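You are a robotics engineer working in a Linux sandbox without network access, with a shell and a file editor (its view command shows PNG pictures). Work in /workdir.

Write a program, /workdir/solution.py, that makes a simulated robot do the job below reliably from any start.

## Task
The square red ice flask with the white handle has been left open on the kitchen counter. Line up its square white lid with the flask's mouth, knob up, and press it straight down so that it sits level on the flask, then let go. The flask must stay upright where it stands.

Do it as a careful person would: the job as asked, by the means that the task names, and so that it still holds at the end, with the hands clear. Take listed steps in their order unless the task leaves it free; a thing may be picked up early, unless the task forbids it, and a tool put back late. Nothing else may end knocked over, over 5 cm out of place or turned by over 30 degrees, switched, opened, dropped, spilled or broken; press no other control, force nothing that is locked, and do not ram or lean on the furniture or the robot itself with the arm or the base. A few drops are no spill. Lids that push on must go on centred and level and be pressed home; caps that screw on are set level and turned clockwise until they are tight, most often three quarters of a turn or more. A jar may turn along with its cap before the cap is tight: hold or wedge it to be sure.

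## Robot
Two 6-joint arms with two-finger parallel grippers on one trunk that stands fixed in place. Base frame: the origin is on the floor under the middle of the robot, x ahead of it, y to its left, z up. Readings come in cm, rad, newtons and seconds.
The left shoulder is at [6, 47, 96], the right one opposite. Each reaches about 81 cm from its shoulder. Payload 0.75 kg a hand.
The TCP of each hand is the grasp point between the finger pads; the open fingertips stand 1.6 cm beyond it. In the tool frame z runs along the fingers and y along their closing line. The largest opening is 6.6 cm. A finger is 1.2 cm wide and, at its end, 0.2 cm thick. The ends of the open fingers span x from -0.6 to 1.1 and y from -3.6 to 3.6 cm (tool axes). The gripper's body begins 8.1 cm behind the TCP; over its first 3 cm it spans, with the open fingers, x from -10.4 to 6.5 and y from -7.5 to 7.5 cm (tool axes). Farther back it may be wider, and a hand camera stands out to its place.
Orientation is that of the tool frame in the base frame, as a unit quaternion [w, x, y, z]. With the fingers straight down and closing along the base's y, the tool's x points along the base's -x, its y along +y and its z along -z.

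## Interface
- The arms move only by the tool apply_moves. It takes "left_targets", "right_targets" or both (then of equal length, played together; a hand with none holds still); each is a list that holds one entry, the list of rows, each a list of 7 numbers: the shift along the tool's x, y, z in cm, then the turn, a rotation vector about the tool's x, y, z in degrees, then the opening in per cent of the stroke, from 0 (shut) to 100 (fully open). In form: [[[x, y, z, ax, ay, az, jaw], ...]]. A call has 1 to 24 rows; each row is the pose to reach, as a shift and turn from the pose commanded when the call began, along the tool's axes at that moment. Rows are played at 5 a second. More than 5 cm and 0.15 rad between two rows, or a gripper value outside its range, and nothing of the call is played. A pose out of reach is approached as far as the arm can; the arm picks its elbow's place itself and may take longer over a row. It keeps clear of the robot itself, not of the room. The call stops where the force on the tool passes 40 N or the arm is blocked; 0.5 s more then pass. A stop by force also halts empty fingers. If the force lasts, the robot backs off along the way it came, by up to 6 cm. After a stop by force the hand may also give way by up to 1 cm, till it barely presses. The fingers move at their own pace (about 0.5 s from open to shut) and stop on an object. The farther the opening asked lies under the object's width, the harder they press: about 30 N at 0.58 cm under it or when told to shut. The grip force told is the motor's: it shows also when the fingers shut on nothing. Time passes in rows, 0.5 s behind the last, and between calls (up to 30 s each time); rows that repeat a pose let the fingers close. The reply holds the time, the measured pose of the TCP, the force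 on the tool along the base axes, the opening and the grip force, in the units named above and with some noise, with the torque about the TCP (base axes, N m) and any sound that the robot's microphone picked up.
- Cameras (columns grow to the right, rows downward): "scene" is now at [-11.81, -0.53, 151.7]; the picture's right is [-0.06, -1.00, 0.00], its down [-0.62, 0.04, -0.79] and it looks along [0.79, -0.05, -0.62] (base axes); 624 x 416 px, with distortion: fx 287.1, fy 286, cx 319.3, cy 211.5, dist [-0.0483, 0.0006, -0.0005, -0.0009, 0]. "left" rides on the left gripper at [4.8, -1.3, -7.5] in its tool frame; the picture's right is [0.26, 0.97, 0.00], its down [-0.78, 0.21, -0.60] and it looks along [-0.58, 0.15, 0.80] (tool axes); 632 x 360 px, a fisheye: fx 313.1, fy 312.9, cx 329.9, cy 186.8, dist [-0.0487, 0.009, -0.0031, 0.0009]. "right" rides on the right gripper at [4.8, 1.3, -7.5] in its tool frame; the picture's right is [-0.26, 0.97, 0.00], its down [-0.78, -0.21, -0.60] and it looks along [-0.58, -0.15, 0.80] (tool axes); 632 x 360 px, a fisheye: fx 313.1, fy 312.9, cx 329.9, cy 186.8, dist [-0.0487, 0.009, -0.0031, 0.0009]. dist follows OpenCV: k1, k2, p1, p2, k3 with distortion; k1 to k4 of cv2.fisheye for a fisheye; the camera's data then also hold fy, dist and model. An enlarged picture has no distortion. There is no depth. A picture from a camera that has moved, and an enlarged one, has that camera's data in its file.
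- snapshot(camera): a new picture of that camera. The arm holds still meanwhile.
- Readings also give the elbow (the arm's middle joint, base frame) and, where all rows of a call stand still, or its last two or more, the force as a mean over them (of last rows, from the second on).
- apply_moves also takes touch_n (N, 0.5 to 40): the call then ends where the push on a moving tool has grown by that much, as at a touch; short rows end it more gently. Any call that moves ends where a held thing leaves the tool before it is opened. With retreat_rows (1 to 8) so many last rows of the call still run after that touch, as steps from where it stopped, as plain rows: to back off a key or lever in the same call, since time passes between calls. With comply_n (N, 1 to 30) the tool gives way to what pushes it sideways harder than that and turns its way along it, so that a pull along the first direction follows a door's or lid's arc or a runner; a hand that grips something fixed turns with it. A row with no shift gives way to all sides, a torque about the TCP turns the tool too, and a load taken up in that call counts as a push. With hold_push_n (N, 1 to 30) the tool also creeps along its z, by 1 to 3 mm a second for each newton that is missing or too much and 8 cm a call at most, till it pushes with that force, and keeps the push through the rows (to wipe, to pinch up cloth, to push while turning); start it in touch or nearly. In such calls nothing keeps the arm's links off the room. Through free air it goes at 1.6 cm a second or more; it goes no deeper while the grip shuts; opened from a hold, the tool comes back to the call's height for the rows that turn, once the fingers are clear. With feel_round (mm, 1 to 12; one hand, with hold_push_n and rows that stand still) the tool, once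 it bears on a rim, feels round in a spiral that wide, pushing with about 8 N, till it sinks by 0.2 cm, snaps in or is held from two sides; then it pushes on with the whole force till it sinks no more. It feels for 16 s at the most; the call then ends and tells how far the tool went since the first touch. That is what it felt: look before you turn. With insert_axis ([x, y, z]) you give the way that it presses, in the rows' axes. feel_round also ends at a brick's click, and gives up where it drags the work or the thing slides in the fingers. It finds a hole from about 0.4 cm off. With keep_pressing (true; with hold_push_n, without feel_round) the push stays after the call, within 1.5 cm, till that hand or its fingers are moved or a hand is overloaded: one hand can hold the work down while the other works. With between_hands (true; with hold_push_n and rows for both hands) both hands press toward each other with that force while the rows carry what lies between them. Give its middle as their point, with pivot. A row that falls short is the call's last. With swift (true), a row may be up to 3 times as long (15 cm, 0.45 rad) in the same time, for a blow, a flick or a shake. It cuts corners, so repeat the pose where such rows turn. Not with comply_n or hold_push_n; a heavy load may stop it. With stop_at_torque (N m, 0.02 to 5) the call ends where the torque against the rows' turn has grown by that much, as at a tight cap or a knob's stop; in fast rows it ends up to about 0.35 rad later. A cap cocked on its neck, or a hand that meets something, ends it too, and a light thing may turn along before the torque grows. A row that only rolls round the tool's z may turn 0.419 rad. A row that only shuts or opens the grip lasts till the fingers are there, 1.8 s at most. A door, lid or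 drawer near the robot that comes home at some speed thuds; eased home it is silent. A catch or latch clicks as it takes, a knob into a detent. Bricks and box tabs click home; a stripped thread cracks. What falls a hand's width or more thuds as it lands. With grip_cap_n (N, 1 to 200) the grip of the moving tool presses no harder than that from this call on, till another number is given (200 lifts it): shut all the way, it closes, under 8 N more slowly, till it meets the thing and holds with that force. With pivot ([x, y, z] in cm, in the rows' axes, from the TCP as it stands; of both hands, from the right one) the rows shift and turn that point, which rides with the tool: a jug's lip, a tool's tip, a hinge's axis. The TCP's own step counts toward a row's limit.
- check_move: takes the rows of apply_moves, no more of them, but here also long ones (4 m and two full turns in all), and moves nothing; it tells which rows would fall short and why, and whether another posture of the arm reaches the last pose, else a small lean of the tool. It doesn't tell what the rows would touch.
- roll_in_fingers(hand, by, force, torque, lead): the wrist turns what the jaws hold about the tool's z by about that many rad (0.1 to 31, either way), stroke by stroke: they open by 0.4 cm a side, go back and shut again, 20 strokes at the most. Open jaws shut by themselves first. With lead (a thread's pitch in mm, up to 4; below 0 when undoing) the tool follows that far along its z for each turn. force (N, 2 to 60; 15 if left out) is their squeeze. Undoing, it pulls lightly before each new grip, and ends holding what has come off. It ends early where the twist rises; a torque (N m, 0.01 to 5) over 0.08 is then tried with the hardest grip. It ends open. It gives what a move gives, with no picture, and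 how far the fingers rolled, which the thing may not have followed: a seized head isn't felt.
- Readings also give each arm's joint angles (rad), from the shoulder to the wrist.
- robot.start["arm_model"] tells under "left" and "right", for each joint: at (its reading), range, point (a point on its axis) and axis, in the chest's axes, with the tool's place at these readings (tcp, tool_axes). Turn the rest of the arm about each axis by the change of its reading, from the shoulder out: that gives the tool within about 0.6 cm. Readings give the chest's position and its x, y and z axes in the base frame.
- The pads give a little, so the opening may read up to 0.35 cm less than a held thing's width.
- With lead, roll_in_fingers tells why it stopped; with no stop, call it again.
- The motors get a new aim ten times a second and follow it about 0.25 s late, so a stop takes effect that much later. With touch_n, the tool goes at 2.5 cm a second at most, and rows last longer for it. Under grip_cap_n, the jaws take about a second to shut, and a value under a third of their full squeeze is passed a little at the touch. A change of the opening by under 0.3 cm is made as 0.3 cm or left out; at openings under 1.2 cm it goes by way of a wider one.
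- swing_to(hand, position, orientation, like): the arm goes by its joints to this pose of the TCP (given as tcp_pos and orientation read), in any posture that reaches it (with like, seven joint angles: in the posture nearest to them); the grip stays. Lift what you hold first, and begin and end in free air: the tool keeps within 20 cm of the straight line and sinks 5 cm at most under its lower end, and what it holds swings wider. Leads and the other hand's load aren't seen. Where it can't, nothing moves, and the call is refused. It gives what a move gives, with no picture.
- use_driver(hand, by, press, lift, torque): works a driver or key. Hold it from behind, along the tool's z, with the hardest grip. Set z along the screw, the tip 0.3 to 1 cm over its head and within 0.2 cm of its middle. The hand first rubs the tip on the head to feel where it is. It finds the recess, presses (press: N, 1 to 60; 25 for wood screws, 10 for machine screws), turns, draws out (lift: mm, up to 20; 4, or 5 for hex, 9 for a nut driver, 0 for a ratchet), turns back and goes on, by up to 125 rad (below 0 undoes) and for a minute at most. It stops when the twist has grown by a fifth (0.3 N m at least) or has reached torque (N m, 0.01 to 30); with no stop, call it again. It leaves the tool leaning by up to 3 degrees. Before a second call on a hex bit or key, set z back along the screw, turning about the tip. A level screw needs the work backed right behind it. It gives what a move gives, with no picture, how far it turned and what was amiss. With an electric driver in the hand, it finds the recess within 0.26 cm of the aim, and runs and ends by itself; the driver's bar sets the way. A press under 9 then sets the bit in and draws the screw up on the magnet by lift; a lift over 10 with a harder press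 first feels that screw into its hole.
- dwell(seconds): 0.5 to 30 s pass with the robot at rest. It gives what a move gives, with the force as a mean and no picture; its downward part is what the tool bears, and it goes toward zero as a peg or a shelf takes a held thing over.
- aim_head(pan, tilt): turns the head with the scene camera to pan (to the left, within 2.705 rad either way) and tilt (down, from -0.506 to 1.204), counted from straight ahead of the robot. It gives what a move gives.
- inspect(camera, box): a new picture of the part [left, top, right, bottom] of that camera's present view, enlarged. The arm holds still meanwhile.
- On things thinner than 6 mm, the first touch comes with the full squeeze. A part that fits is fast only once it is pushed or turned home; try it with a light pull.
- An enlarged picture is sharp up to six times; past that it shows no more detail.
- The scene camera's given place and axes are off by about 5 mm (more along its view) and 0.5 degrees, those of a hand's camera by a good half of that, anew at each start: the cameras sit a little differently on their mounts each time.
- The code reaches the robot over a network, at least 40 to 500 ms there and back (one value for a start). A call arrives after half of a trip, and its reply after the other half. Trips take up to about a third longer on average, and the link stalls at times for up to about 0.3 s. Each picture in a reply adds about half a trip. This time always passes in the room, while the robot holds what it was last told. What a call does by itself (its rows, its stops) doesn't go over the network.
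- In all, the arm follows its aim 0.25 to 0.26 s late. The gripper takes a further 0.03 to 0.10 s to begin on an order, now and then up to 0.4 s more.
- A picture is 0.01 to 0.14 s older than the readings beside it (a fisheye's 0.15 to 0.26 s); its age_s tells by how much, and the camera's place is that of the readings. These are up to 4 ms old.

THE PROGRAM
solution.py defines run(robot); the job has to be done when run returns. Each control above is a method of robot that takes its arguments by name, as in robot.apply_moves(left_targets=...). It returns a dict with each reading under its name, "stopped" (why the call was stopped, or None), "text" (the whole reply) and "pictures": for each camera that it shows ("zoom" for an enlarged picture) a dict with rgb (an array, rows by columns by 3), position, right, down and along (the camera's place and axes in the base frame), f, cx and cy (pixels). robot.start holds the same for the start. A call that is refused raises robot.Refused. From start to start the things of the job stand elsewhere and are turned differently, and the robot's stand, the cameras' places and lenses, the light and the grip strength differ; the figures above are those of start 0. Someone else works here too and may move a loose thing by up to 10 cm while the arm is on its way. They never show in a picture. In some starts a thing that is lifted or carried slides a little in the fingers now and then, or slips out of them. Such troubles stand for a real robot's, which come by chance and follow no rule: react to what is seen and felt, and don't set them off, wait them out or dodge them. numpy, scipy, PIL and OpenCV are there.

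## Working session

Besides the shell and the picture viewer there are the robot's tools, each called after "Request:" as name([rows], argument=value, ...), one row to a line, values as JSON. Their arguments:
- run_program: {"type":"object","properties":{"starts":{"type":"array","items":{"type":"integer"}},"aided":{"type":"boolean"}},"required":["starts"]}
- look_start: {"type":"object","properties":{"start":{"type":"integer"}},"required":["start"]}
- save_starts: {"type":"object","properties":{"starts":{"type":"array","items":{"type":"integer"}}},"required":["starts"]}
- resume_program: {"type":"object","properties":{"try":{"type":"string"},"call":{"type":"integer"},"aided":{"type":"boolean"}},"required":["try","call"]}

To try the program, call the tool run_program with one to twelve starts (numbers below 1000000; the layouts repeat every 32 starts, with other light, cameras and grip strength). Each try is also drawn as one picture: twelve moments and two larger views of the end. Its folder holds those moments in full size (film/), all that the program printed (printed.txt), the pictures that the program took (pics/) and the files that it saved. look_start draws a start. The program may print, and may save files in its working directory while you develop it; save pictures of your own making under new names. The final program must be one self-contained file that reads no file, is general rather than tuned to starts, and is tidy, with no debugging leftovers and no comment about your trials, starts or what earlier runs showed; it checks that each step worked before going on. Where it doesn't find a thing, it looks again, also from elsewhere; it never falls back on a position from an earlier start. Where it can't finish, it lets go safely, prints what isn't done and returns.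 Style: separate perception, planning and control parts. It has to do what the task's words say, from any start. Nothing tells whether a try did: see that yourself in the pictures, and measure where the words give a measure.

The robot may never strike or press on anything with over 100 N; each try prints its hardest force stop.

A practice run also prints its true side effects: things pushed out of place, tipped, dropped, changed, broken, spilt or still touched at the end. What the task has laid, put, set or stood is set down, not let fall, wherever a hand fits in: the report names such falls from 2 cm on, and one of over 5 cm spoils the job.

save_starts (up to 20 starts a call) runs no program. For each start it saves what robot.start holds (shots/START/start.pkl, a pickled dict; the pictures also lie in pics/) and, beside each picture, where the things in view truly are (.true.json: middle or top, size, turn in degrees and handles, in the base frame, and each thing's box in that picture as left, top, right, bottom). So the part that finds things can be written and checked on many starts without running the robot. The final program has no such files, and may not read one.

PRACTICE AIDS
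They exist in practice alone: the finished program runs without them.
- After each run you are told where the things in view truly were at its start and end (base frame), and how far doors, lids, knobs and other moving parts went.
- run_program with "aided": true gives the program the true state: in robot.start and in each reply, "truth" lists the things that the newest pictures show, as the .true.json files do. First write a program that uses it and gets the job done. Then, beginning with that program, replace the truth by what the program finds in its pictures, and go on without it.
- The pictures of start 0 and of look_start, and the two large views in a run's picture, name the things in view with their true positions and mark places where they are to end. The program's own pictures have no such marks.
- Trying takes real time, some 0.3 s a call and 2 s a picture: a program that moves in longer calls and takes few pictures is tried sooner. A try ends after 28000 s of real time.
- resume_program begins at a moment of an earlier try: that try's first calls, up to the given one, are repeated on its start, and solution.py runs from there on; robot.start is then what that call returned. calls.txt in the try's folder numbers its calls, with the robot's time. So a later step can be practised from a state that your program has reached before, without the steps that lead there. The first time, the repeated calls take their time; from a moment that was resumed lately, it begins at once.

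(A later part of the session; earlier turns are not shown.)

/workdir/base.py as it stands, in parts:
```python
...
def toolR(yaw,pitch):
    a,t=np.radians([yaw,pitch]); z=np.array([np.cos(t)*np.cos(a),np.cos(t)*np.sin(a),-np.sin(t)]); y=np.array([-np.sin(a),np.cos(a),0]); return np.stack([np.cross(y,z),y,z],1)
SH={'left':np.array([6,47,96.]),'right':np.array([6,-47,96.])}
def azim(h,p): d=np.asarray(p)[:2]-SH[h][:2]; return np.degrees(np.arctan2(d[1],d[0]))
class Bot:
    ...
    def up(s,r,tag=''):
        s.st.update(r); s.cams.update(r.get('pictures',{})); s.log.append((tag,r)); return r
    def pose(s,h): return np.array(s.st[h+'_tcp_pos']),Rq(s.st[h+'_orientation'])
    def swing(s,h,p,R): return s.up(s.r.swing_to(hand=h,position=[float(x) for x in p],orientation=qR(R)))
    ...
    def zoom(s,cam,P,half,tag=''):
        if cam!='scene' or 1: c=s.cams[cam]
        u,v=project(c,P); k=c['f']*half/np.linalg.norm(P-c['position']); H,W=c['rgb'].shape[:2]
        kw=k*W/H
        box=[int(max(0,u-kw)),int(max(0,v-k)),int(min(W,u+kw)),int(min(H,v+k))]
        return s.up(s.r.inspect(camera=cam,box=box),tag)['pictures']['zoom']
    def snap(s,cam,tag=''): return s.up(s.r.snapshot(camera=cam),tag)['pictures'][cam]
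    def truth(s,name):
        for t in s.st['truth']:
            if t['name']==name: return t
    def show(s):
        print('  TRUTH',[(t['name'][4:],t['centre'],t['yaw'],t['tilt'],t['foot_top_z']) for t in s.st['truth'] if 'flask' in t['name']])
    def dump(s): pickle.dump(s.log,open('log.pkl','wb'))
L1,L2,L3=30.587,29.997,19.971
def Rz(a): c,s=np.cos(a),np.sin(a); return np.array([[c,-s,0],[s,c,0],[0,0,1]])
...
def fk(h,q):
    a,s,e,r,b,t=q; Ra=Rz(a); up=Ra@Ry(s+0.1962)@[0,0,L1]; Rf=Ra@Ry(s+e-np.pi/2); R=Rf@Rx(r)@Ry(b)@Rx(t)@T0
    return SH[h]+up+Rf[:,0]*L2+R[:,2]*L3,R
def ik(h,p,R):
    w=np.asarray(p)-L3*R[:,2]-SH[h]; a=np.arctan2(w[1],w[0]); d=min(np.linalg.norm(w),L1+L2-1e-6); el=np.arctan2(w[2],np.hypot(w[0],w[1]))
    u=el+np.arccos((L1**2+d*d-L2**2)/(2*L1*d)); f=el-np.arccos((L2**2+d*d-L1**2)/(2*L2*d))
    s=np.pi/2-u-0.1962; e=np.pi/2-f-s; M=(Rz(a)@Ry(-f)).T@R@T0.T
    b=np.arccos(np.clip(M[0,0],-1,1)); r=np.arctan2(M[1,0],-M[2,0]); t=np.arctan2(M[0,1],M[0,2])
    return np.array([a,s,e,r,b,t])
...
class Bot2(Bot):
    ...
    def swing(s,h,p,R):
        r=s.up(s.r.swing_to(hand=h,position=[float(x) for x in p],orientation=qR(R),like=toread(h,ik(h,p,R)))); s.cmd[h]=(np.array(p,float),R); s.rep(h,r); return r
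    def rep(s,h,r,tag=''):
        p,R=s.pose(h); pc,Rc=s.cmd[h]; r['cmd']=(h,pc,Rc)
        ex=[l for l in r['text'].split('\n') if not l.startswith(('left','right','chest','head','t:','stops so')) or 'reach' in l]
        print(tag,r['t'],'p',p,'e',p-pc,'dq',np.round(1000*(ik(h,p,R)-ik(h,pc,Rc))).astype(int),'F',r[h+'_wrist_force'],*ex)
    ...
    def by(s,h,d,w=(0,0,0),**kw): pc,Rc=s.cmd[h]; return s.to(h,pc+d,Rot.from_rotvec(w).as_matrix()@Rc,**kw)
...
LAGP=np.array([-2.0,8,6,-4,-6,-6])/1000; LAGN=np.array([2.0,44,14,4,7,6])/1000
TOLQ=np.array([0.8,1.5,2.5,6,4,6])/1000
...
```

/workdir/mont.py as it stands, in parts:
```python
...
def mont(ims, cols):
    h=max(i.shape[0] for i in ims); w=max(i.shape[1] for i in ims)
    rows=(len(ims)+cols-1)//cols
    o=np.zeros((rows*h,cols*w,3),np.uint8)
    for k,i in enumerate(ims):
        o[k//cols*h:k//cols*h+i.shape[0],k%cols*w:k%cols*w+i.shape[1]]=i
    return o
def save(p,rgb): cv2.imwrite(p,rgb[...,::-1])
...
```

Request:
run_program(starts=[6], aided=true)

```text
start 6: the program ran to its end; ended at 105 s after 65 calls; force stops 0; side effects: ice flask lid is still touched; picture: runs/007_start6/film.png
truly, at the start (base frame, cm): ice flask lid middle [55.9, 0.7, 87.2], turned 79.0 degrees; ice flask middle [58.6, -21.9, 92.5], turned 43.0 degrees
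truly, at the end (base frame, cm): ice flask lid middle [58.9, -22.2, 102.3], turned 45.0 degrees; ice flask middle [59.1, -21.6, 92.5], turned 37.0 degrees; milk jug middle [82.5, -11.3, 91.0], turned 90.0 degrees; mango piece middle [82.5, -26.3, 87.0], turned 119.0 degrees; mango piece middle [82.5, -29.7, 87.0], turned -119.0 degrees; fruit bowl middle [83.5, -28.0, 87.1], turned 0.0 degrees; mango piece middle [85.4, -27.9, 87.0], turned -3.0 degrees; spoon drawer middle [70.7, -14.8, 70.9], slid to 0.0 (shut 0.0, open 36.0); tea mug middle [80.2, 6.4, 89.5], turned 120.0 degrees; blender dial middle [95.2, -30.0, 90.8], turned to 0.0 degrees (shut 0.0, open 120.0)
truly, parts that move: spoon drawer slides from 0 (shut) to 360 (open) mm: 0 at the start, 0 to 0 on the way, 0 at the end; rice dispenser lever slides from 0 (shut) to 30 (open) mm: -0 at the start, -0 to -0 on the way, -0 at the end; unlock button slides from 0 (shut) to 3 (open) mm: -0 at the start, -0 to -0 on the way, -0 at the end; dispense button slides from 0 (shut) to 3 (open) mm: -0 at the start, -0 to -0 on the way, -0 at the end; reboil button slides from 0 (shut) to 3 (open) mm: -0 at the start, -0 to -0 on the way, -0 at the end; chopstick drawer slides from 0 (shut) to 360 (open) mm: 0 at the start, 0 to 0 on the way, 0 at the end; blender dial turns from 0 (shut) to 120 (open) degrees: 0 at the start, 0 to 0 on the way, 0 at the end
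 [ -4  48  66 -24 -53  31] F [4.6, 2.9, -7.2]
      miss [ 0.06 -0.03 -0.01] [-0.09  0.02  0.2 ]
  TRUTH [('flask lid', [59.0, -22.3, 103.3], 43.0, 2, [100.6, 105.9]), ('flask', [59.1, -21.6, 92.5], 37.0, 0, [85.0, 100.0])]
 81.6 p [ 58.95 -22.46 104.63] e [ 0.2  -0.1  -4.28] dq [ -3  43  55 -23 -41  28] F [19.7, 9.9, 3.6]
  TRUTH [('flask lid', [58.9, -22.3, 103.1], 43.0, 3, [100.4, 105.7]), ('flask', [59.1, -21.6, 92.5], 37.0, 0, [85.0, 100.0])]
 84.1 p [ 58.94 -22.44 104.19] e [ 0.19 -0.08 -3.92] dq [ -3  40  52 -24 -46  27] F [15.6, 9.7, 4.2]
  TRUTH [('flask lid', [58.9, -22.3, 102.6], 44.0, 3, [99.9, 105.3]), ('flask', [59.1, -21.6, 92.5], 37.0, 0, [85.0, 100.0])]
 86.5 p [ 58.95 -22.4  104.1 ] e [ 0.2  -0.04 -3.21] dq [ -2  34  44 -28 -44  17] F [17.3, 9.0, 7.1]
  TRUTH [('flask lid', [58.9, -22.3, 102.5], 44.0, 2, [99.9, 105.1]), ('flask', [59.1, -21.6, 92.5], 37.0, 0, [85.0, 100.0])]
 89.0 p [ 58.92 -22.37 104.  ] e [ 0.17 -0.01 -2.51] dq [ -2  25  41 -32 -49  11] F [15.7, 10.0, 10.7]
  TRUTH [('flask lid', [58.9, -22.2, 102.4], 45.0, 2, [99.9, 105.0]), ('flask', [59.1, -21.6, 92.5], 37.0, 0, [85.0, 100.0])]
 91.5 p [ 58.89 -22.34 103.97] e [ 0.14  0.02 -1.74] dq [  0  17  35 -39 -46  10] F [15.2, 7.5, 13.0]
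  TRUTH [('flask lid', [58.9, -22.2, 102.4], 45.0, 1, [100.0, 104.8]), ('flask', [59.1, -21.6, 92.5], 37.0, 0, [85.0, 100.0])]
 93.9 p [ 58.9  -22.31 103.84] e [ 0.15  0.05 -1.07] dq [  0   9  31 -42 -48  10] F [13.6, 8.4, 15.1]
  TRUTH [('flask lid', [58.8, -22.2, 102.3], 45.0, 0, [100.0, 104.5]), ('flask', [59.1, -21.6, 92.5], 37.0, 0, [85.0, 100.0])]
 96.4 p [ 58.91 -22.31 103.83] e [ 0.16  0.05 -0.28] dq [  0  -1  28 -50 -51  19] F [12.6, 8.0, 18.3]
  TRUTH [('flask lid', [58.8, -22.2, 102.3], 45.0, 0, [100.0, 104.5]), ('flask', [59.1, -21.6, 92.5], 37.0, 0, [85.0, 100.0])]
 99.0 p [ 58.94 -22.3  103.82] e [0.19 0.06 0.51] dq [ -1 -10  22 -51 -51  20] F [9.4, 6.4, 21.9]
  TRUTH [('flask lid', [58.8, -22.2, 102.3], 45.0, 0, [100.0, 104.5]), ('flask', [59.1, -21.6, 92.5], 37.0, 0, [85.0, 100.0])]
 101.5 p [ 58.96 -22.26 103.79] e [0.21 0.1  1.28] dq [ -1 -20  19 -58 -55  30] F [10.5, 7.8, 25.4]
  TRUTH [('flask lid', [58.9, -22.2, 102.3], 45.0, 0, [100.0, 104.5]), ('flask', [59.1, -21.6, 92.5], 37.0, 0, [85.0, 100.0])]
 104.0 p [ 59.05 -22.28 103.8 ] e [0.3  0.08 2.09] dq [ -2 -28   9 -60 -49  30] F [5.0, 4.2, 28.3]
  TRUTH [('flask lid', [58.9, -22.2, 102.3], 45.0, 0, [100.0, 104.5]), ('flask', [59.1, -21.6, 92.5], 37.0, 0, [85.0, 100.0])]
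```

```bash
cd /workdir; cat $(ls -d runs/* | tail -1)/printed.txt | cut -c1-200
```

```text
 3.0 p [ 26.37  65.15 112.45] e [ 0.37  0.15 -0.55] dq [-2 25 -4 -4  5 -3] F [10.6, 7.7, 10.5]
 7.6 p [ 26.41 -65.18 112.37] e [ 0.41 -0.18 -0.63] dq [ 6 26 -3 -1  2  8] F [11.7, -8.2, 10.5]
 12.4 p [ 40.05 -18.23 109.97] e [ 0.05 -0.23 -0.03] dq [-4  0 -4 -9 13  5] F [0.4, -0.6, 7.7]
 15.4 p [55.63  0.25 95.59] e [-0.27 -0.45 -1.01] dq [-1 -3 27 -5  1  5] F [-20.6, -19.0, -2.6]
s 19.0 p [56.01  0.73 91.36] e [ 0.06 -0.23 -0.41] dq [ -1   4   1 -14   5  15] F [4.6, 2.5, 6.1]
      miss [ 0.11  0.03 -0.24] [-0.13 -0.07 -0.18]
s 21.4 p [55.83  0.88 88.58] e [-0.03 -0.08 -0.46] dq [ -2   6   1   9   2 -11] F [3.9, 3.8, 6.2]
      miss [-0.07  0.18 -0.02] [ 0.28 -0.16  0.52]
s 23.8 p [55.71  0.64 88.2 ] e [-0.27 -0.26 -3.37] dq [ -1  46   6  10  -3 -12] F [14.4, 13.4, -4.6]
      miss [-0.19 -0.06 -0.4 ] [-0.35  0.45  0.1 ]
s 25.4 p [55.8   0.57 88.31] e [-0.58 -0.32 -3.98] dq [ 3 48 13 -8  6  6] F [-4.3, -2.2, -6.7]
      miss [-0.1  -0.13 -0.29] [-0.66  0.48 -0.14]
s 26.8 p [56.    0.77 88.8 ] e [-0.5  -0.26 -3.85] dq [ 1 50  2 -2 18 -2] F [1.6, 3.3, -5.5]
      miss [0.1  0.07 0.2 ] [0.05 0.07 0.2 ]
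s 27.9 p [56.23  0.76 89.03] e [-0.05 -0.34 -3.41] dq [ -3  51  -8 -10  14   8] F [19.1, 14.6, -3.2]
      miss [0.33 0.06 0.43] [ 0.35 -0.65 -0.36]
s 29.5 p [55.69  0.69 88.4 ] e [-0.07 -0.21 -3.25] dq [-1 49 -2  1 -4 -1] F [18.2, 16.4, -4.7]
      miss [-0.21 -0.01 -0.2 ] [-0.1   0.4   0.21]
 31.4 p [55.57  0.71 88.39] e [-0.19 -0.19 -3.26] dq [ -1  48  -1   7   1 -12] F [11.4, 10.6, -0.3]
  TRUTH [('flask lid', [56.0, 0.6, 87.3], 79.0, 0, [85.0, 89.6]), ('flask', [58.6, -21.9, 92.5], 43.0, 0, [85.0, 100.0])]
 34.7 p [ 55.74   1.06 108.92] e [-0.02  0.16 -3.73] dq [  0 -14 131  11 -77 -18] F [-5.1, -4.7, -2.7] right hand out of reach, approached as far as the arm can: row 7 (row 7: the arm is stretched; sh
 37.3 p [ 58.82 -22.02 105.14] e [-0.05  0.17 -4.86] dq [  1  36  82 -13 -61  18] F [13.3, 7.5, -3.0]
s 38.9 p [ 58.83 -22.42 104.41] e [ 0.18  0.04 -4.53] dq [  0  48  53 -25 -39  31] F [20.5, 11.3, 3.2]
      miss [-0.04 -0.23 -1.59] [ 0.04  0.03 -0.37]
s 40.9 p [ 58.65 -22.25 105.33] e [ 0.15 -0.08 -5.2 ] dq [ -3  44  79 -25 -58  38] F [-0.2, 0.4, -11.3]
      miss [-0.22 -0.06 -0.67] [0.18 0.31 0.08]
s 42.7 p [ 58.85 -22.16 106.24] e [-0.26 -0.23 -2.84] dq [ -2   4  78 -19 -60  32] F [-17.0, -9.7, -6.8]
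      miss [-0.02  0.03  0.24] [ 0.19 -0.21  0.19]
s 43.9 p [ 58.91 -22.25 106.18] e [-0.24 -0.34 -2.69] dq [ -3   5  72 -23 -50  30] F [-17.8, -10.6, -7.2]
      miss [ 0.04 -0.06  0.18] [-0.3  -0.01  0.1 ]
s 46.0 p [ 58.71 -22.08 104.53] e [-0.08 -0.34 -1.99] dq [ -2   8  49 -32 -38  32] F [4.2, 1.8, 6.7]
      miss [-0.16  0.11 -1.47] [ 1.18  0.42 -0.47]
s 48.8 p [ 58.57 -22.13 104.87] e [ 0.11 -0.05 -5.2 ] dq [ -2  45  77 -24 -57  37] F [0.0, -0.5, -11.3]
      miss [-0.3   0.06 -1.13] [0.37 0.95 0.07]
  TRUTH [('flask lid', [58.5, -21.9, 103.3], 43.0, 4, [100.5, 106.2]), ('flask', [59.1, -21.6, 92.5], 37.0, 0, [85.0, 100.0])]
 52.4 p [ 40.04   8.11 107.84] e [ 0.04  0.11 -0.16] dq [  0   1   0  17   6 -16] F [3.4, -1.5, 6.4]
s 57.2 p [ 58.82 -22.3  104.29] e [-0.19  0.12 -1.38] dq [  4   3  45 -29 -47  22] F [3.5, 4.2, 10.9]
      miss [-0.02  0.07 -0.54] [ 0.18 -1.39  0.51]
s 58.6 p [ 58.65 -22.45 104.17] e [-0.31  0.   -2.03] dq [  3   0  69 -36 -66  24] F [-14.7, -8.1, -1.7]
      miss [-0.19 -0.08 -0.66] [-0.3   0.1   0.36]
s 60.0 p [ 58.75 -22.5  104.22] e [-0.37 -0.1  -2.65] dq [  1   6  71 -24 -56  21] F [-16.7, -8.9, -4.6]
      miss [-0.09 -0.13 -0.61] [ 0.06  1.17 -0.43]
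s 63.0 p [ 59.6  -22.04 105.55] e [ 0.23 -0.09 -5.06] dq [ -5  46  71 -26 -55  33] F [11.2, 6.0, -2.9]
      miss [0.76 0.33 0.72] [ 0.67 -3.25  1.01]
s 64.8 p [ 58.83 -22.44 104.75] e [ 0.24 -0.22 -4.98] dq [ -6  46  71 -21 -55  27] F [3.8, 1.0, -8.4]
      miss [-0.01 -0.07 -0.08] [-0.06  0.13  0.1 ]
s 66.0 p [ 58.79 -22.33 104.85] e [ 0.24 -0.2  -4.88] dq [ -6  46  68 -21 -51  26] F [11.4, 5.5, -2.7]
      miss [-0.05  0.04  0.02] [ 1.54  0.5  -1.32]
  TRUTH [('flask lid', [58.7, -22.1, 103.3], 42.0, 4, [100.4, 106.3]), ('flask', [59.1, -21.6, 92.5], 37.0, 0, [85.0, 100.0])]
s 68.9 p [ 58.93 -22.6  104.92] e [-0.37 -0.18 -2.57] dq [  0   5  68 -20 -49  28] F [-12.3, -5.4, -2.5]
      miss [-0.03 -0.18  0.07] [ 0.12  0.19 -0.33]
s 70.6 p [ 59.52 -22.04 105.48] e [-0.26 -0.53 -2.69] dq [ -4   6  69 -34 -44  40] F [-10.2, -6.5, -0.6]
      miss [0.56 0.38 0.63] [ 1.43 -2.39  0.51]
s 72.2 p [ 59.07 -22.28 104.86] e [-0.13 -0.42 -2.55] dq [ -5   7  69 -29 -57  37] F [-11.3, -8.1, -2.7]
      miss [0.11 0.14 0.01] [ 0.42 -0.34  0.29]
s 73.4 p [ 58.83 -22.34 104.54] e [-0.22 -0.39 -2.69] dq [ -4   8  68 -26 -51  35] F [-17.7, -10.1, -6.9]
      miss [-0.13  0.08 -0.31] [-0.11  0.64  0.1 ]
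s 76.2 p [ 59.7  -22.08 105.57] e [ 0.13  0.14 -5.  ] dq [  1  46  69 -29 -52  41] F [7.7, 5.7, -2.7]
      miss [0.74 0.34 0.72] [-0.02 -3.37  1.46]
s 77.7 p [ 59.02 -22.45 104.84] e [ 0.27 -0.09 -4.87] dq [ -4  48  66 -24 -53  31] F [4.6, 2.9, -7.2]
      miss [ 0.06 -0.03 -0.01] [-0.09  0.02  0.2 ]
  TRUTH [('flask lid', [59.0, -22.3, 103.3], 43.0, 2, [100.6, 105.9]), ('flask', [59.1, -21.6, 92.5], 37.0, 0, [85.0, 100.0])]
 81.6 p [ 58.95 -22.46 104.63] e [ 0.2  -0.1  -4.28] dq [ -3  43  55 -23 -41  28] F [19.7, 9.9, 3.6]
  TRUTH [('flask lid', [58.9, -22.3, 103.1], 43.0, 3, [100.4, 105.7]), ('flask', [59.1, -21.6, 92.5], 37.0, 0, [85.0, 100.0])]
 84.1 p [ 58.94 -22.44 104.19] e [ 0.19 -0.08 -3.92] dq [ -3  40  52 -24 -46  27] F [15.6, 9.7, 4.2]
  TRUTH [('flask lid', [58.9, -22.3, 102.6], 44.0, 3, [99.9, 105.3]), ('flask', [59.1, -21.6, 92.5], 37.0, 0, [85.0, 100.0])]
 86.5 p [ 58.95 -22.4  104.1 ] e [ 0.2  -0.04 -3.21] dq [ -2  34  44 -28 -44  17] F [17.3, 9.0, 7.1]
  TRUTH [('flask lid', [58.9, -22.3, 102.5], 44.0, 2, [99.9, 105.1]), ('flask', [59.1, -21.6, 92.5], 37.0, 0, [85.0, 100.0])]
 89.0 p [ 58.92 -22.37 104.  ] e [ 0.17 -0.01 -2.51] dq [ -2  25  41 -32 -49  11] F [15.7, 10.0, 10.7]
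  TRUTH [('flask lid', [58.9, -22.2, 102.4], 45.0, 2, [99.9, 105.0]), ('flask', [59.1, -21.6, 92.5], 37.0, 0, [85.0, 100.0])]
 91.5 p [ 58.89 -22.34 103.97] e [ 0.14  0.02 -1.74] dq [  0  17  35 -39 -46  10] F [15.2, 7.5, 13.0]
  TRUTH [('flask lid', [58.9, -22.2, 102.4], 45.0, 1, [100.0, 104.8]), ('flask', [59.1, -21.6, 92.5], 37.0, 0, [85.0, 100.0])]
 93.9 p [ 58.9  -22.31 103.84] e [ 0.15  0.05 -1.07] dq [  0   9  31 -42 -48  10] F [13.6, 8.4, 15.1]
  TRUTH [('flask lid', [58.8, -22.2, 102.3], 45.0, 0, [100.0, 104.5]), ('flask', [59.1, -21.6, 92.5], 37.0, 0, [85.0, 100.0])]
 96.4 p [ 58.91 -22.31 103.83] e [ 0.16  0.05 -0.28] dq [  0  -1  28 -50 -51  19] F [12.6, 8.0, 18.3]
  TRUTH [('flask lid', [58.8, -22.2, 102.3], 45.0, 0, [100.0, 104.5]), ('flask', [59.1, -21.6, 92.5], 37.0, 0, [85.0, 100.0])]
 99.0 p [ 58.94 -22.3  103.82] e [0.19 0.06 0.51] dq [ -1 -10  22 -51 -51  20] F [9.4, 6.4, 21.9]
  TRUTH [('flask lid', [58.8, -22.2, 102.3], 45.0, 0, [100.0, 104.5]), ('flask', [59.1, -21.6, 92.5], 37.0, 0, [85.0, 100.0])]
 101.5 p [ 58.96 -22.26 103.79] e [0.21 0.1  1.28] dq [ -1 -20  19 -58 -55  30] F [10.5, 7.8, 25.4]
  TRUTH [('flask lid', [58.9, -22.2, 102.3], 45.0, 0, [100.0, 104.5]), ('flask', [59.1, -21.6, 92.5], 37.0, 0, [85.0, 100.0])]
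 104.0 p [ 59.05 -22.28 103.8 ] e [0.3  0.08 2.09] dq [ -2 -28   9 -60 -49  30] F [5.0, 4.2, 28.3]
  TRUTH [('flask lid', [58.9, -22.2, 102.3], 45.0, 0, [100.0, 104.5]), ('flask', [59.1, -21.6, 92.5], 37.0, 0, [85.0, 100.0])]
```

```bash
cd /workdir
cat >> base.py <<'E'
_dbg=None
def print(*a):
    global _dbg
    if _dbg is None: _dbg=open('dbg.txt','w')
    _dbg.write(' '.join(str(x) for x in a)+'\n'); _dbg.flush()
EDGE={h:[LAGP.copy(),LAGN.copy()] for h in SH}
def follow(b,h,way,step=2.,tag='f',jaw=None,**kw):
    p0,R0=b.pose(h); qp=ik(h,p0,R0); lag=qp-ik(h,*b.cmd[h]); q0=qp.copy(); cm=[]
    for p,R in way:
        w=Rot.from_matrix(R0.T@R).as_rotvec(); n=int(max(1,np.ceil(np.linalg.norm(p-p0)/step),np.ceil(np.linalg.norm(w)/0.07)))
        for k in range(1,n+1):
            q=ik(h,p0+(p-p0)*k/n,R0@Rot.from_rotvec(w*k/n).as_matrix()); e=q-qp; mv=abs(e)>TOLQ
            lag=np.where(mv,np.where(e>0,np.minimum(lag,EDGE[h][0]),np.maximum(lag,EDGE[h][1])),lag) if len(cm)==0 and n<4 else np.where(mv,np.where(e>0,EDGE[h][0],EDGE[h][1]),lag)
            qp=np.where(mv,q,qp); cm.append(fk(h,qp-lag))
        p0,R0=p,R
    if jaw is not None: b.jaw[h]=jaw
    for i in range(0,len(cm),24):
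        pc,Rc=b.cmd[h]; rows=[[*map(float,Rc.T@(p-pc)),*map(float,np.degrees(Rot.from_matrix(Rc.T@R).as_rotvec())),b.jaw[h]] for p,R in cm[i:i+24]]
        r=b.up(b.r.apply_moves(**{h+'_targets':[rows]},**kw)); b.cmd[h]=cm[i:i+24][-1]
        if r['stopped'] and 'measured one' in r['stopped']: b.cmd[h]=b.pose(h)
    b.rep(h,r,tag); print('      miss',b.pose(h)[0]-p0,np.degrees(Rot.from_matrix(b.pose(h)[1]@R0.T).as_rotvec()))
    return r
E
cat > e4.py <<'E'
def run(robot):
    b=Bot2(robot)
    try: main(b)
    finally: b.dump()
def main(b):
    b.swing('left',[26,65,113],toolR(0,90))
    b.up(b.r.aim_head(pan=0,tilt=0.68))
    b.swing('right',[26,-65,113],toolR(0,90)); b.snap('scene')
    L=b.truth('ice flask lid'); F=b.truth('ice flask'); lid=np.array(L['centre']); fl=np.array(F['centre'])
    b.zoom('scene',lid,11,'lid'); b.zoom('scene',fl,11,'flask')
    rim=fl+Rz(np.radians(F['yaw']))@[0,-0.4,0]
    turn=(F['yaw']-L['yaw']+45)%90-45
    h='right'; k=np.array([lid[0],lid[1],88.6]); y0=azim(h,k)+5; R=toolR(y0,42)
    r=b.swing(h,[40,-18,110],R)
    follow(b,h,[(k+[0,0,8],R),(k+[0,0,3],R)]); follow(b,h,[(k,R)],step=.5);follow(b,h,[(k,R)],step=.5)
    b.by(h,[0,0,0],jaw=0,hold=3); b.snap('right','shut');b.show()
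    R1=toolR(y0+turn,42); p=np.array([rim[0],rim[1],106.])
    follow(b,h,[(k+[0,0,4],R),(k+[-3,-3,18],R),(p,R1)]); R=R1
    b.zoom('scene',fl+[0,0,7],11,'hover'); b.show()
    b.swing('left',[40,8,108],toolR(-55,35)); b.snap('left','hover');b.zoom('left',fl+[0,0,8],9,'hover')
    for i in range(3):
        d=np.r_[rim[:2],103.3]-b.truth('ice flask lid')['centre']; follow(b,h,[(b.pose(h)[0]+d,R)],step=.5); b.snap('scene'); b.show()
    b.zoom('scene',fl+[0,0,7],11,'hover');b.zoom('left',fl+[0,0,8],9,'hover')
    p=b.pose(h)[0]
    follow(b,h,[(p+[0,0,-1.2],R)],step=.3)
    for i in range(6):
        b.by(h,[0,0,-1.5],step=0.3); b.zoom('left',fl+[0,0,8],9,'down'); b.show()
E
cat base.py e4.py > solution.py
```

```text
(no output)
```

Request:
run_program(starts=[6], aided=true)

```text
start 6: the program ran to its end; ended at 60 s after 38 calls; force stops 1, the hardest at 40 N; side effects: ice flask lid is still touched; picture: runs/008_start6/film.png
truly, at the start (base frame, cm): ice flask lid middle [55.9, 0.7, 87.2], turned 79.0 degrees; ice flask middle [58.6, -21.9, 92.5], turned 43.0 degrees
truly, at the end (base frame, cm): ice flask lid middle [59.7, -22.0, 102.3], turned 46.0 degrees; ice flask middle [58.6, -21.9, 92.5], turned 43.0 degrees; milk jug middle [82.5, -11.3, 91.0], turned 90.0 degrees; mango piece middle [82.5, -26.3, 87.0], turned 119.0 degrees; mango piece middle [82.5, -29.7, 87.0], turned -119.0 degrees; fruit bowl middle [83.5, -28.0, 87.1], turned 0.0 degrees; mango piece middle [85.4, -27.9, 87.0], turned -3.0 degrees; spoon drawer middle [70.7, -14.8, 70.9], slid to 0.0 (shut 0.0, open 36.0); mango middle [83.0, -45.0, 87.9], turned 30.0 degrees; tea mug middle [80.2, 6.4, 89.5], turned 120.0 degrees; blender dial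 middle [95.2, -30.0, 90.8], turned to 0.0 degrees (shut 0.0, open 120.0)
truly, parts that move: spoon drawer slides from 0 (shut) to 360 (open) mm: 0 at the start, 0 to 0 on the way, 0 at the end; rice dispenser lever slides from 0 (shut) to 30 (open) mm: -0 at the start, -0 to -0 on the way, -0 at the end; chopstick drawer slides from 0 (shut) to 360 (open) mm: 0 at the start, 0 to 0 on the way, 0 at the end; unlock button slides from 0 (shut) to 3 (open) mm: -0 at the start, -0 to -0 on the way, -0 at the end; dispense button slides from 0 (shut) to 3 (open) mm: -0 at the start, -0 to -0 on the way, -0 at the end; reboil button slides from 0 (shut) to 3 (open) mm: -0 at the start, -0 to -0 on the way, -0 at the end; blender dial turns from 0 (shut) to 120 (open) degrees: 0 at the start, 0 to 0 on the way, 0 at the end
```

```bash
cd /workdir; cat $(ls -d runs/* | tail -1)/dbg.txt | cut -c1-200 | tail -n +4
```

```text
f 16.8 p [56.06  0.78 92.25] e [ 0.08 -0.2  -0.27] dq [-3  5 -8 -5 18  8] F [4.4, 3.8, 7.3]
      miss [0.16 0.08 0.65] [ 0.28 -0.22 -0.01]
f 19.4 p [56.03  0.81 89.08] e [ 0.   -0.17 -0.44] dq [-1  3  6 -3 -2  3] F [3.9, 3.5, 6.1]
      miss [0.13 0.11 0.48] [ 0.49 -0.69  0.  ]
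f 20.8 p [55.83  0.74 88.6 ] e [-0.04 -0.17 -0.73] dq [-1  9  2 -7  2  2] F [-6.4, -4.9, 2.7]
      miss [-0.07  0.04  0.  ] [-0.41 -0.02  0.37]
 22.8 p [55.75  0.79 88.56] e [-0.12 -0.12 -0.77] dq [0 9 1 0 6 0] F [-8.6, -6.1, 3.7]
  TRUTH [('flask lid', [56.1, 0.6, 87.2], 79.0, 0, [85.0, 89.5]), ('flask', [58.6, -21.9, 92.5], 43.0, 0, [85.0, 100.0])]
f 28.8 p [ 58.94 -22.02 106.08] e [ 0.4   0.58 -2.68] dq [ 5 49 -4  4  0 -5] F [19.6, 11.8, 2.3]
      miss [0.07 0.17 0.08] [ 0.    0.03 -0.01]
  TRUTH [('flask lid', [58.7, -21.9, 104.3], 45.0, 2, [101.8, 106.9]), ('flask', [58.6, -21.9, 92.5], 43.0, 0, [85.0, 100.0])]
 32.4 p [ 40.06   8.13 107.79] e [ 0.06  0.13 -0.21] dq [ 2  3 -4 13 13 -7] F [1.7, 0.8, 6.3]
f 35.4 p [ 59.22 -22.25 105.57] e [ 0.03  0.06 -0.3 ] dq [  3  10 -12  -2  19   0] F [2.5, 2.4, 6.3]
      miss [0.15 0.08 0.51] [ 0.07 -0.22 -0.11]
  TRUTH [('flask lid', [59.0, -22.1, 103.7], 44.0, 2, [101.2, 106.3]), ('flask', [58.6, -21.9, 92.5], 43.0, 0, [85.0, 100.0])]
f 37.3 p [ 59.13 -22.29 104.98] e [ 0.37  0.29 -2.47] dq [  0  46 -10  14  12 -12] F [16.6, 10.1, 2.3]
      miss [ 0.04  0.05 -0.19] [0.36 0.17 0.28]
  TRUTH [('flask lid', [58.9, -22.2, 103.2], 45.0, 2, [100.6, 105.9]), ('flask', [58.6, -21.9, 92.5], 43.0, 0, [85.0, 100.0])]
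f 39.2 p [ 59.06 -22.54 104.85] e [ 0.56  0.16 -2.35] dq [-4 46 -8 11  0 -8] F [18.8, 8.9, 1.0]
      miss [-0.04 -0.26 -0.23] [-0.26  0.41 -0.37]
  TRUTH [('flask lid', [58.7, -22.5, 102.9], 44.0, 2, [100.3, 105.4]), ('flask', [58.6, -21.9, 92.5], 43.0, 0, [85.0, 100.0])]
f 43.2 p [ 59.2  -22.36 104.25] e [ 0.    0.17 -0.31] dq [ 3  8 -5  1  6 -7] F [5.4, 5.3, 9.9]
      miss [0.14 0.18 0.6 ] [ 0.2  -0.72  0.29]
 45.2 p [ 59.34 -22.25 104.02] e [0.14 0.28 0.96] dq [  3  -7  -9  -9  -8 -19] F [11.4, 8.2, 17.5]
  TRUTH [('flask lid', [59.1, -22.2, 102.3], 45.0, 0, [100.0, 104.5]), ('flask', [58.6, -21.9, 92.5], 43.0, 0, [85.0, 100.0])]
 47.9 p [ 59.39 -22.26 104.01] e [0.19 0.27 2.45] dq [  3 -27 -14 -16 -13 -11] F [9.8, 7.9, 24.6]
  TRUTH [('flask lid', [59.2, -22.2, 102.3], 45.0, 0, [100.0, 104.5]), ('flask', [58.6, -21.9, 92.5], 43.0, 0, [85.0, 100.0])]
 50.5 p [ 59.56 -22.2  103.99] e [0.36 0.33 3.93] dq [  2 -44 -25 -17 -15 -11] F [8.8, 5.9, 29.6]
  TRUTH [('flask lid', [59.3, -22.1, 102.3], 45.0, 0, [100.0, 104.5]), ('flask', [58.6, -21.9, 92.5], 43.0, 0, [85.0, 100.0])]
 53.2 p [ 59.74 -22.14 103.93] e [0.54 0.39 5.37] dq [  0 -61 -35 -13 -16 -17] F [8.6, 5.8, 36.8]
  TRUTH [('flask lid', [59.4, -22.1, 102.3], 45.0, 0, [100.0, 104.5]), ('flask', [58.6, -21.9, 92.5], 43.0, 0, [85.0, 100.0])]
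 56.1 p [ 59.86 -22.08 103.74] e [0. 0. 0.] dq [0 0 0 0 0 0] F [1.0, -0.9, -0.9] stopped in row 5 (right hand): the force on the tool passed its limit at 40 N (the readings are from after the stop); t
  TRUTH [('flask lid', [59.5, -22.1, 102.3], 45.0, 0, [100.0, 104.5]), ('flask', [58.6, -21.9, 92.5], 43.0, 0, [85.0, 100.0])]
 59.0 p [ 59.98 -22.04 103.75] e [0.12 0.04 1.51] dq [  0 -15 -18  21   9 -36] F [6.5, 5.2, 10.0]
  TRUTH [('flask lid', [59.7, -22.0, 102.3], 46.0, 0, [100.0, 104.5]), ('flask', [58.6, -21.9, 92.5], 43.0, 0, [85.0, 100.0])]
```

```bash
cd /workdir; python3 -c "
from mont import *
L=pickle.load(open('runs/005_start6/log.pkl','rb'))
a=L[37][1]['pictures']['zoom']['rgb'][250:420,270:540]; a=cv2.resize(a[::-1,::-1],None,fx=2.4,fy=2.4,interpolation=cv2.INTER_CUBIC)
L=pickle.load(open('runs/008_start6/log.pkl','rb'))
d=[r['pictures']['zoom']['rgb'] for t,r in L if t=='down']; h=[r['pictures']['zoom']['rgb'] for t,r in L if t=='hover' and 'zoom' in r['pictures']]
print(d[0].shape,[x.shape for x in h])
save('view/a.png',mont([a,d[0][::-1,::-1][100:520],h[-2]],3))
f=cv2.imread('runs/008_start6/film.png'); print(f.shape); cv2.imwrite('view/b.png',f[f.shape[0]*6//10:])
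"
```

```text
(632, 632, 3) [(414, 624, 3), (632, 632, 3), (414, 624, 3), (632, 632, 3)]
(1000, 1280, 3)
```

View /workdir/view/a.png

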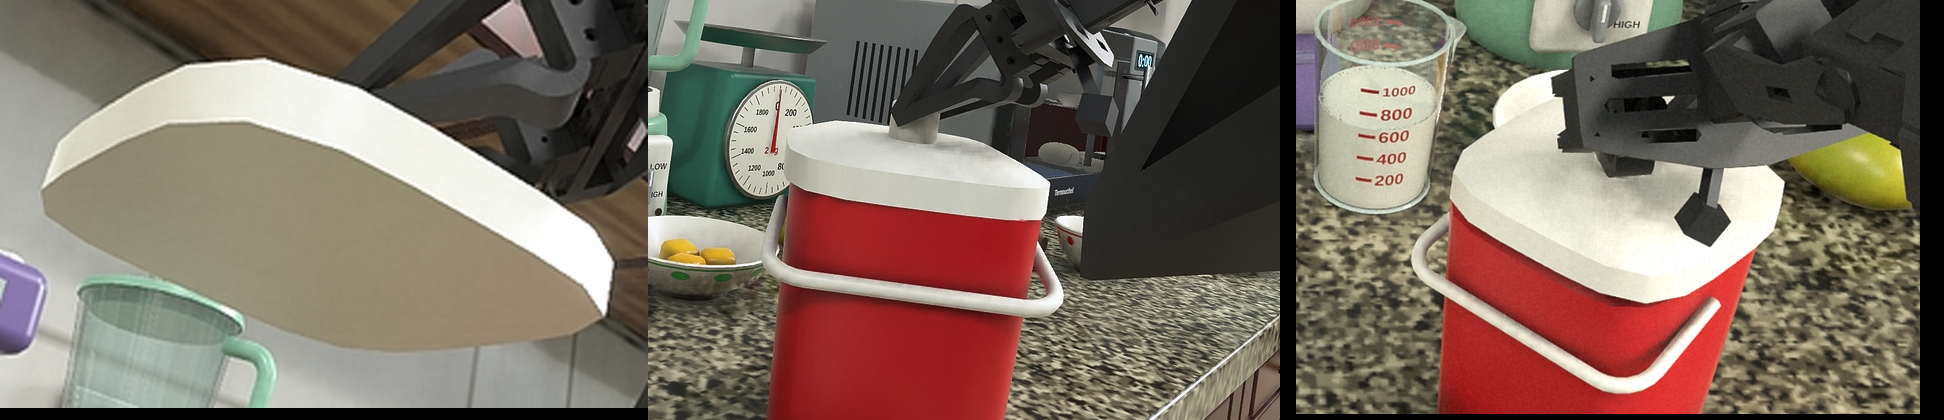

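View /workdir/view/b.png

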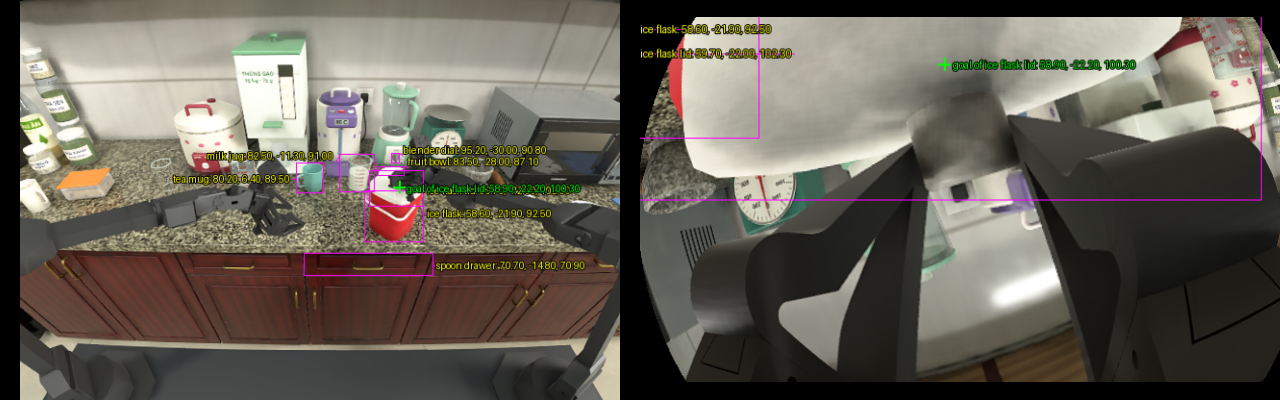

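```bash
cd /workdir
cat > e5.py <<'E'
def run(robot):
    b=Bot2(robot)
    try: main(b)
    finally: b.dump()
def main(b):
    for h,az in (('left',-15),('right',20)):
        R=toolR(az,28); u=Rz(np.radians(az))@[1,0,0]
        def P(wr): return SH[h]+u*np.sqrt(wr**2-21**2)+[0,0,21]+L3*R[:,2]
        b.swing(h,P(50),R); out=[]
        for step in (1.5,0.4):
          for wr in (54,56,57,58,59,59.5,60,59.5,59,58,57,56,54,50):
            r=follow(b,h,[(P(wr),R)],step=step); out.append('%.0f%s'%(np.linalg.norm(r[h+'_wrist_force']),'!' if r['stopped'] else ''))
          print('RES',h,step,*out); out=[]
        b.swing(h,[26,65*np.sign(SH[h][1]),113],toolR(0,90))
E
cat base.py e5.py > solution.py
```

```text
(no output)
```

Request:
run_program(starts=[0,1,7,8,10,13], aided=true)

```text
start 0: the program ran to its end; ended at 110 s after 61 calls; force stops 16, the hardest at 40 N; side effects: none; picture: runs/009_start0/film.png
truly, at the start (base frame, cm): ice flask lid middle [62.1, 13.5, 87.2], turned 151.0 degrees; ice flask middle [66.3, -14.8, 92.5], turned -13.0 degrees
truly, at the end (base frame, cm): ice flask lid middle [62.1, 13.5, 87.2], turned 151.0 degrees; ice flask middle [66.3, -14.8, 92.5], turned -13.0 degrees
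truly, parts that move: rice dispenser lever slides from 0 (shut) to 30 (open) mm: -0 at the start, -0 to -0 on the way, -0 at the end; chopstick drawer slides from 0 (shut) to 360 (open) mm: 0 at the start, 0 to 0 on the way, 0 at the end; cook button slides from 0 (shut) to 3 (open) mm: -0 at the start, -0 to -0 on the way, -0 at the end; unlock button slides from 0 (shut) to 3 (open) mm: -0 at the start, -0 to -0 on the way, -0 at the end; dispense button slides from 0 (shut) to 3 (open) mm: -0 at the start, -0 to -0 on the way, -0 at the end; reboil button slides from 0 (shut) to 3 (open) mm: -0 at the start, -0 to -0 on the way, -0 at the end; rice cooker lid turns from 0 (shut) to 92 (open) degrees: -0 at the start, -0 to -0 on the way, -0 at the end; blender dial turns from 0 (shut) to 120 (open) degrees: 0 at the start, 0 to 0 on the way, 0 at the end

start 1: the program crashed; ended at 78 s after 60 calls; force stops 0; side effects: none; picture: runs/009_start1/film.png
truly, at the start (base frame, cm): ice flask lid middle [59.3, 10.0, 87.2], turned 82.0 degrees; ice flask middle [60.7, -13.6, 92.5], turned 16.0 degrees
truly, at the end (base frame, cm): ice flask lid middle [59.3, 10.0, 87.2], turned 82.0 degrees; ice flask middle [60.7, -13.6, 92.5], turned 16.0 degrees; mango piece middle [82.5, -24.7, 87.0], turned -119.0 degrees; mango piece middle [82.5, -21.3, 87.0], turned 119.0 degrees; fruit bowl middle [83.5, -23.0, 87.1], turned 0.0 degrees; mango piece middle [85.4, -22.9, 87.0], turned -3.0 degrees; mango middle [83.0, -40.0, 87.9], turned 30.0 degrees; milk jug middle [82.5, -6.3, 91.0], turned 90.0 degrees; blender dial middle [95.2, -25.0, 90.8], turned to 0.0 degrees (shut 0.0, open 120.0); reboil button middle [94.0, -4.5, 111.3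], slid to -0.0 (shut 0.0, open 0.3); dispense button middle [94.0, -1.0, 111.3], slid to -0.0 (shut 0.0, open 0.3); blender jug middle [103.1, -26.1, 106.0], turned -150.0 degrees; stone mortar middle [85.0, -55.0, 89.3], turned -90.0 degrees; unlock button middle [94.0, 2.5, 111.3], slid to -0.0 (shut 0.0, open 0.3); blender lid middle [105.0, -25.0, 116.7], turned 0.0 degrees; spoon drawer middle [70.7, -9.8, 70.9], slid to 0.0 (shut 0.0, open 36.0)
truly, parts that move: rice dispenser lever slides from 0 (shut) to 30 (open) mm: -0 at the start, -0 to -0 on the way, -0 at the end; cook button slides from 0 (shut) to 3 (open) mm: -0 at the start, -0 to -0 on the way, -0 at the end; chopstick drawer slides from 0 (shut) to 360 (open) mm: 0 at the start, 0 to 0 on the way, 0 at the end; unlock button slides from 0 (shut) to 3 (open) mm: -0 at the start, -0 to -0 on the way, -0 at the end; rice cooker lid turns from 0 (shut) to 92 (open) degrees: -0 at the start, -0 to -0 on the way, -0 at the end; dispense button slides from 0 (shut) to 3 (open) mm: -0 at the start, -0 to -0 on the way, -0 at the end; reboil button slides from 0 (shut) to 3 (open) mm: -0 at the start, -0 to -0 on the way, -0 at the end; blender dial turns from 0 (shut) to 120 (open) degrees: 0 at the start, 0 to 0 on the way, 0 at the end
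Traceback (most recent call last):
  File "solution.py", line 125, in run
    try: main(b)
         ~~~~^^^
  File "solution.py", line 136, in main
    b.swing(h,[26,65*np.sign(SH[h][1]),113],toolR(0,90))
    ~~~~~~~^^^^^^^^^^^^^^^^^^^^^^^^^^^^^^^^^^^^^^^^^^^^^
  File "solution.py", line 75, in swing
    r=s.up(s.r.swing_to(hand=h,position=[float(x) for x in p],orientation=qR(R),like=toread(h,ik(h,p,R)))); s.cmd[h]=(np.array(p,float),R); s.rep(h,r); return r
           ~~~~~~~~~~~~^^^^^^^^^^^^^^^^^^^^^^^^^^^^^^^^^^^^^^^^^^^^^^^^^^^^^^^^^^^^^^^^^^^^^^^^^^^^^^^^^^
Refused: it found no way there; nothing moved

start 7: the program ran to its end; ended at 96 s after 60 calls; force stops 0; side effects: none; picture: runs/009_start7/film.png
truly, at the start (base frame, cm): ice flask lid middle [63.3, 24.5, 87.2], turned 78.0 degrees; ice flask middle [60.3, -19.6, 92.5], turned -53.0 degrees
truly, at the end (base frame, cm): ice flask lid middle [63.3, 24.5, 87.2], turned 78.0 degrees; ice flask middle [60.3, -19.6, 92.5], turned -53.0 degrees
truly, parts that move: rice dispenser lever slides from 0 (shut) to 30 (open) mm: -0 at the start, -0 to -0 on the way, -0 at the end; cook button slides from 0 (shut) to 3 (open) mm: -0 at the start, -0 to -0 on the way, -0 at the end; chopstick drawer slides from 0 (shut) to 360 (open) mm: 0 at the start, 0 to 0 on the way, 0 at the end; unlock button slides from 0 (shut) to 3 (open) mm: -0 at the start, -0 to -0 on the way, -0 at the end; rice cooker lid turns from 0 (shut) to 92 (open) degrees: -0 at the start, -0 to -0 on the way, -0 at the end; dispense button slides from 0 (shut) to 3 (open) mm: -0 at the start, -0 to -0 on the way, -0 at the end; reboil button slides from 0 (shut) to 3 (open) mm: -0 at the start, -0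 to -0 on the way, -0 at the end; blender dial turns from 0 (shut) to 120 (open) degrees: 0 at the start, 0 to 0 on the way, 0 at the end

start 8: the program ran to its end; ended at 89 s after 61 calls; force stops 18, the hardest at 40 N; side effects: none; picture: runs/009_start8/film.png
truly, at the start (base frame, cm): ice flask lid middle [61.1, 13.5, 87.2], turned -85.0 degrees; ice flask middle [62.4, -9.3, 92.5], turned -85.0 degrees
truly, at the end (base frame, cm): ice flask lid middle [61.1, 13.5, 87.2], turned -85.0 degrees; ice flask middle [62.4, -9.3, 92.5], turned -85.0 degrees
truly, parts that move: rice dispenser lever slides from 0 (shut) to 30 (open) mm: -0 at the start, -0 to -0 on the way, -0 at the end; chopstick drawer slides from 0 (shut) to 360 (open) mm: 0 at the start, 0 to 0 on the way, 0 at the end; cook button slides from 0 (shut) to 3 (open) mm: -0 at the start, -0 to -0 on the way, -0 at the end; unlock button slides from 0 (shut) to 3 (open) mm: -0 at the start, -0 to -0 on the way, -0 at the end; dispense button slides from 0 (shut) to 3 (open) mm: -0 at the start, -0 to -0 on the way, -0 at the end; rice cooker lid turns from 0 (shut) to 92 (open) degrees: -0 at the start, -0 to -0 on the way, -0 at the end; reboil button slides from 0 (shut) to 3 (open) mm: -0 at the start, -0 to -0 on the way, -0 at the end; blender dial turns from 0 (shut) to 120 (open) degrees: 0 at the start, 0 to 0 on the way, 0 at the end

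start 10: the program ran to its end; ended at 92 s after 60 calls; force stops 3, the hardest at 40 N; side effects: none; picture: runs/009_start10/film.png
truly, at the start (base frame, cm): ice flask lid middle [61.0, 11.1, 87.2], turned -60.0 degrees; ice flask middle [60.5, -13.6, 92.5], turned 64.0 degrees
truly, at the end (base frame, cm): ice flask lid middle [61.0, 11.1, 87.2], turned -60.0 degrees; ice flask middle [60.5, -13.6, 92.5], turned 64.0 degrees
truly, parts that move: rice dispenser lever slides from 0 (shut) to 30 (open) mm: -0 at the start, -0 to -0 on the way, -0 at the end; cook button slides from 0 (shut) to 3 (open) mm: -0 at the start, -0 to -0 on the way, -0 at the end; chopstick drawer slides from 0 (shut) to 360 (open) mm: 0 at the start, 0 to 0 on the way, 0 at the end; unlock button slides from 0 (shut) to 3 (open) mm: -0 at the start, -0 to -0 on the way, -0 at the end; rice cooker lid turns from 0 (shut) to 92 (open) degrees: -0 at the start, -0 to -0 on the way, -0 at the end; dispense button slides from 0 (shut) to 3 (open) mm: -0 at the start, -0 to -0 on the way, -0 at the end; reboil button slides from 0 (shut) to 3 (open) mm: -0 at the start, -0 to -0 on the way, -0 at the end; blender dial turns from 0 (shut) to 120 (open) degrees: 0 at the start, 0 to 0 on the way, 0 at the end

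start 13: the program ran to its end; ended at 93 s after 60 calls; force stops 7, the hardest at 40 N; side effects: none; picture: runs/009_start13/film.png
truly, at the start (base frame, cm): ice flask lid middle [62.0, 21.8, 87.2], turned -78.0 degrees; ice flask middle [66.2, -17.3, 92.5], turned 75.0 degrees
truly, at the end (base frame, cm): ice flask lid middle [62.0, 21.8, 87.2], turned -78.0 degrees; ice flask middle [66.2, -17.3, 92.5], turned 75.0 degrees
truly, parts that move: rice dispenser lever slides from 0 (shut) to 30 (open) mm: -0 at the start, -0 to -0 on the way, -0 at the end; cook button slides from 0 (shut) to 3 (open) mm: -0 at the start, -0 to -0 on the way, -0 at the end; chopstick drawer slides from 0 (shut) to 360 (open) mm: 0 at the start, 0 to 0 on the way, 0 at the end; rice cooker lid turns from 0 (shut) to 92 (open) degrees: -0 at the start, -0 to -0 on the way, -0 at the end; unlock button slides from 0 (shut) to 3 (open) mm: -0 at the start, -0 to -0 on the way, -0 at the end; dispense button slides from 0 (shut) to 3 (open) mm: -0 at the start, -0 to -0 on the way, -0 at the end; reboil button slides from 0 (shut) to 3 (open) mm: -0 at the start, -0 to -0 on the way, -0 at the end; blender dial turns from 0 (shut) to 120 (open) degrees: 0 at the start, 0 to 0 on the way, 0 at the end
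```

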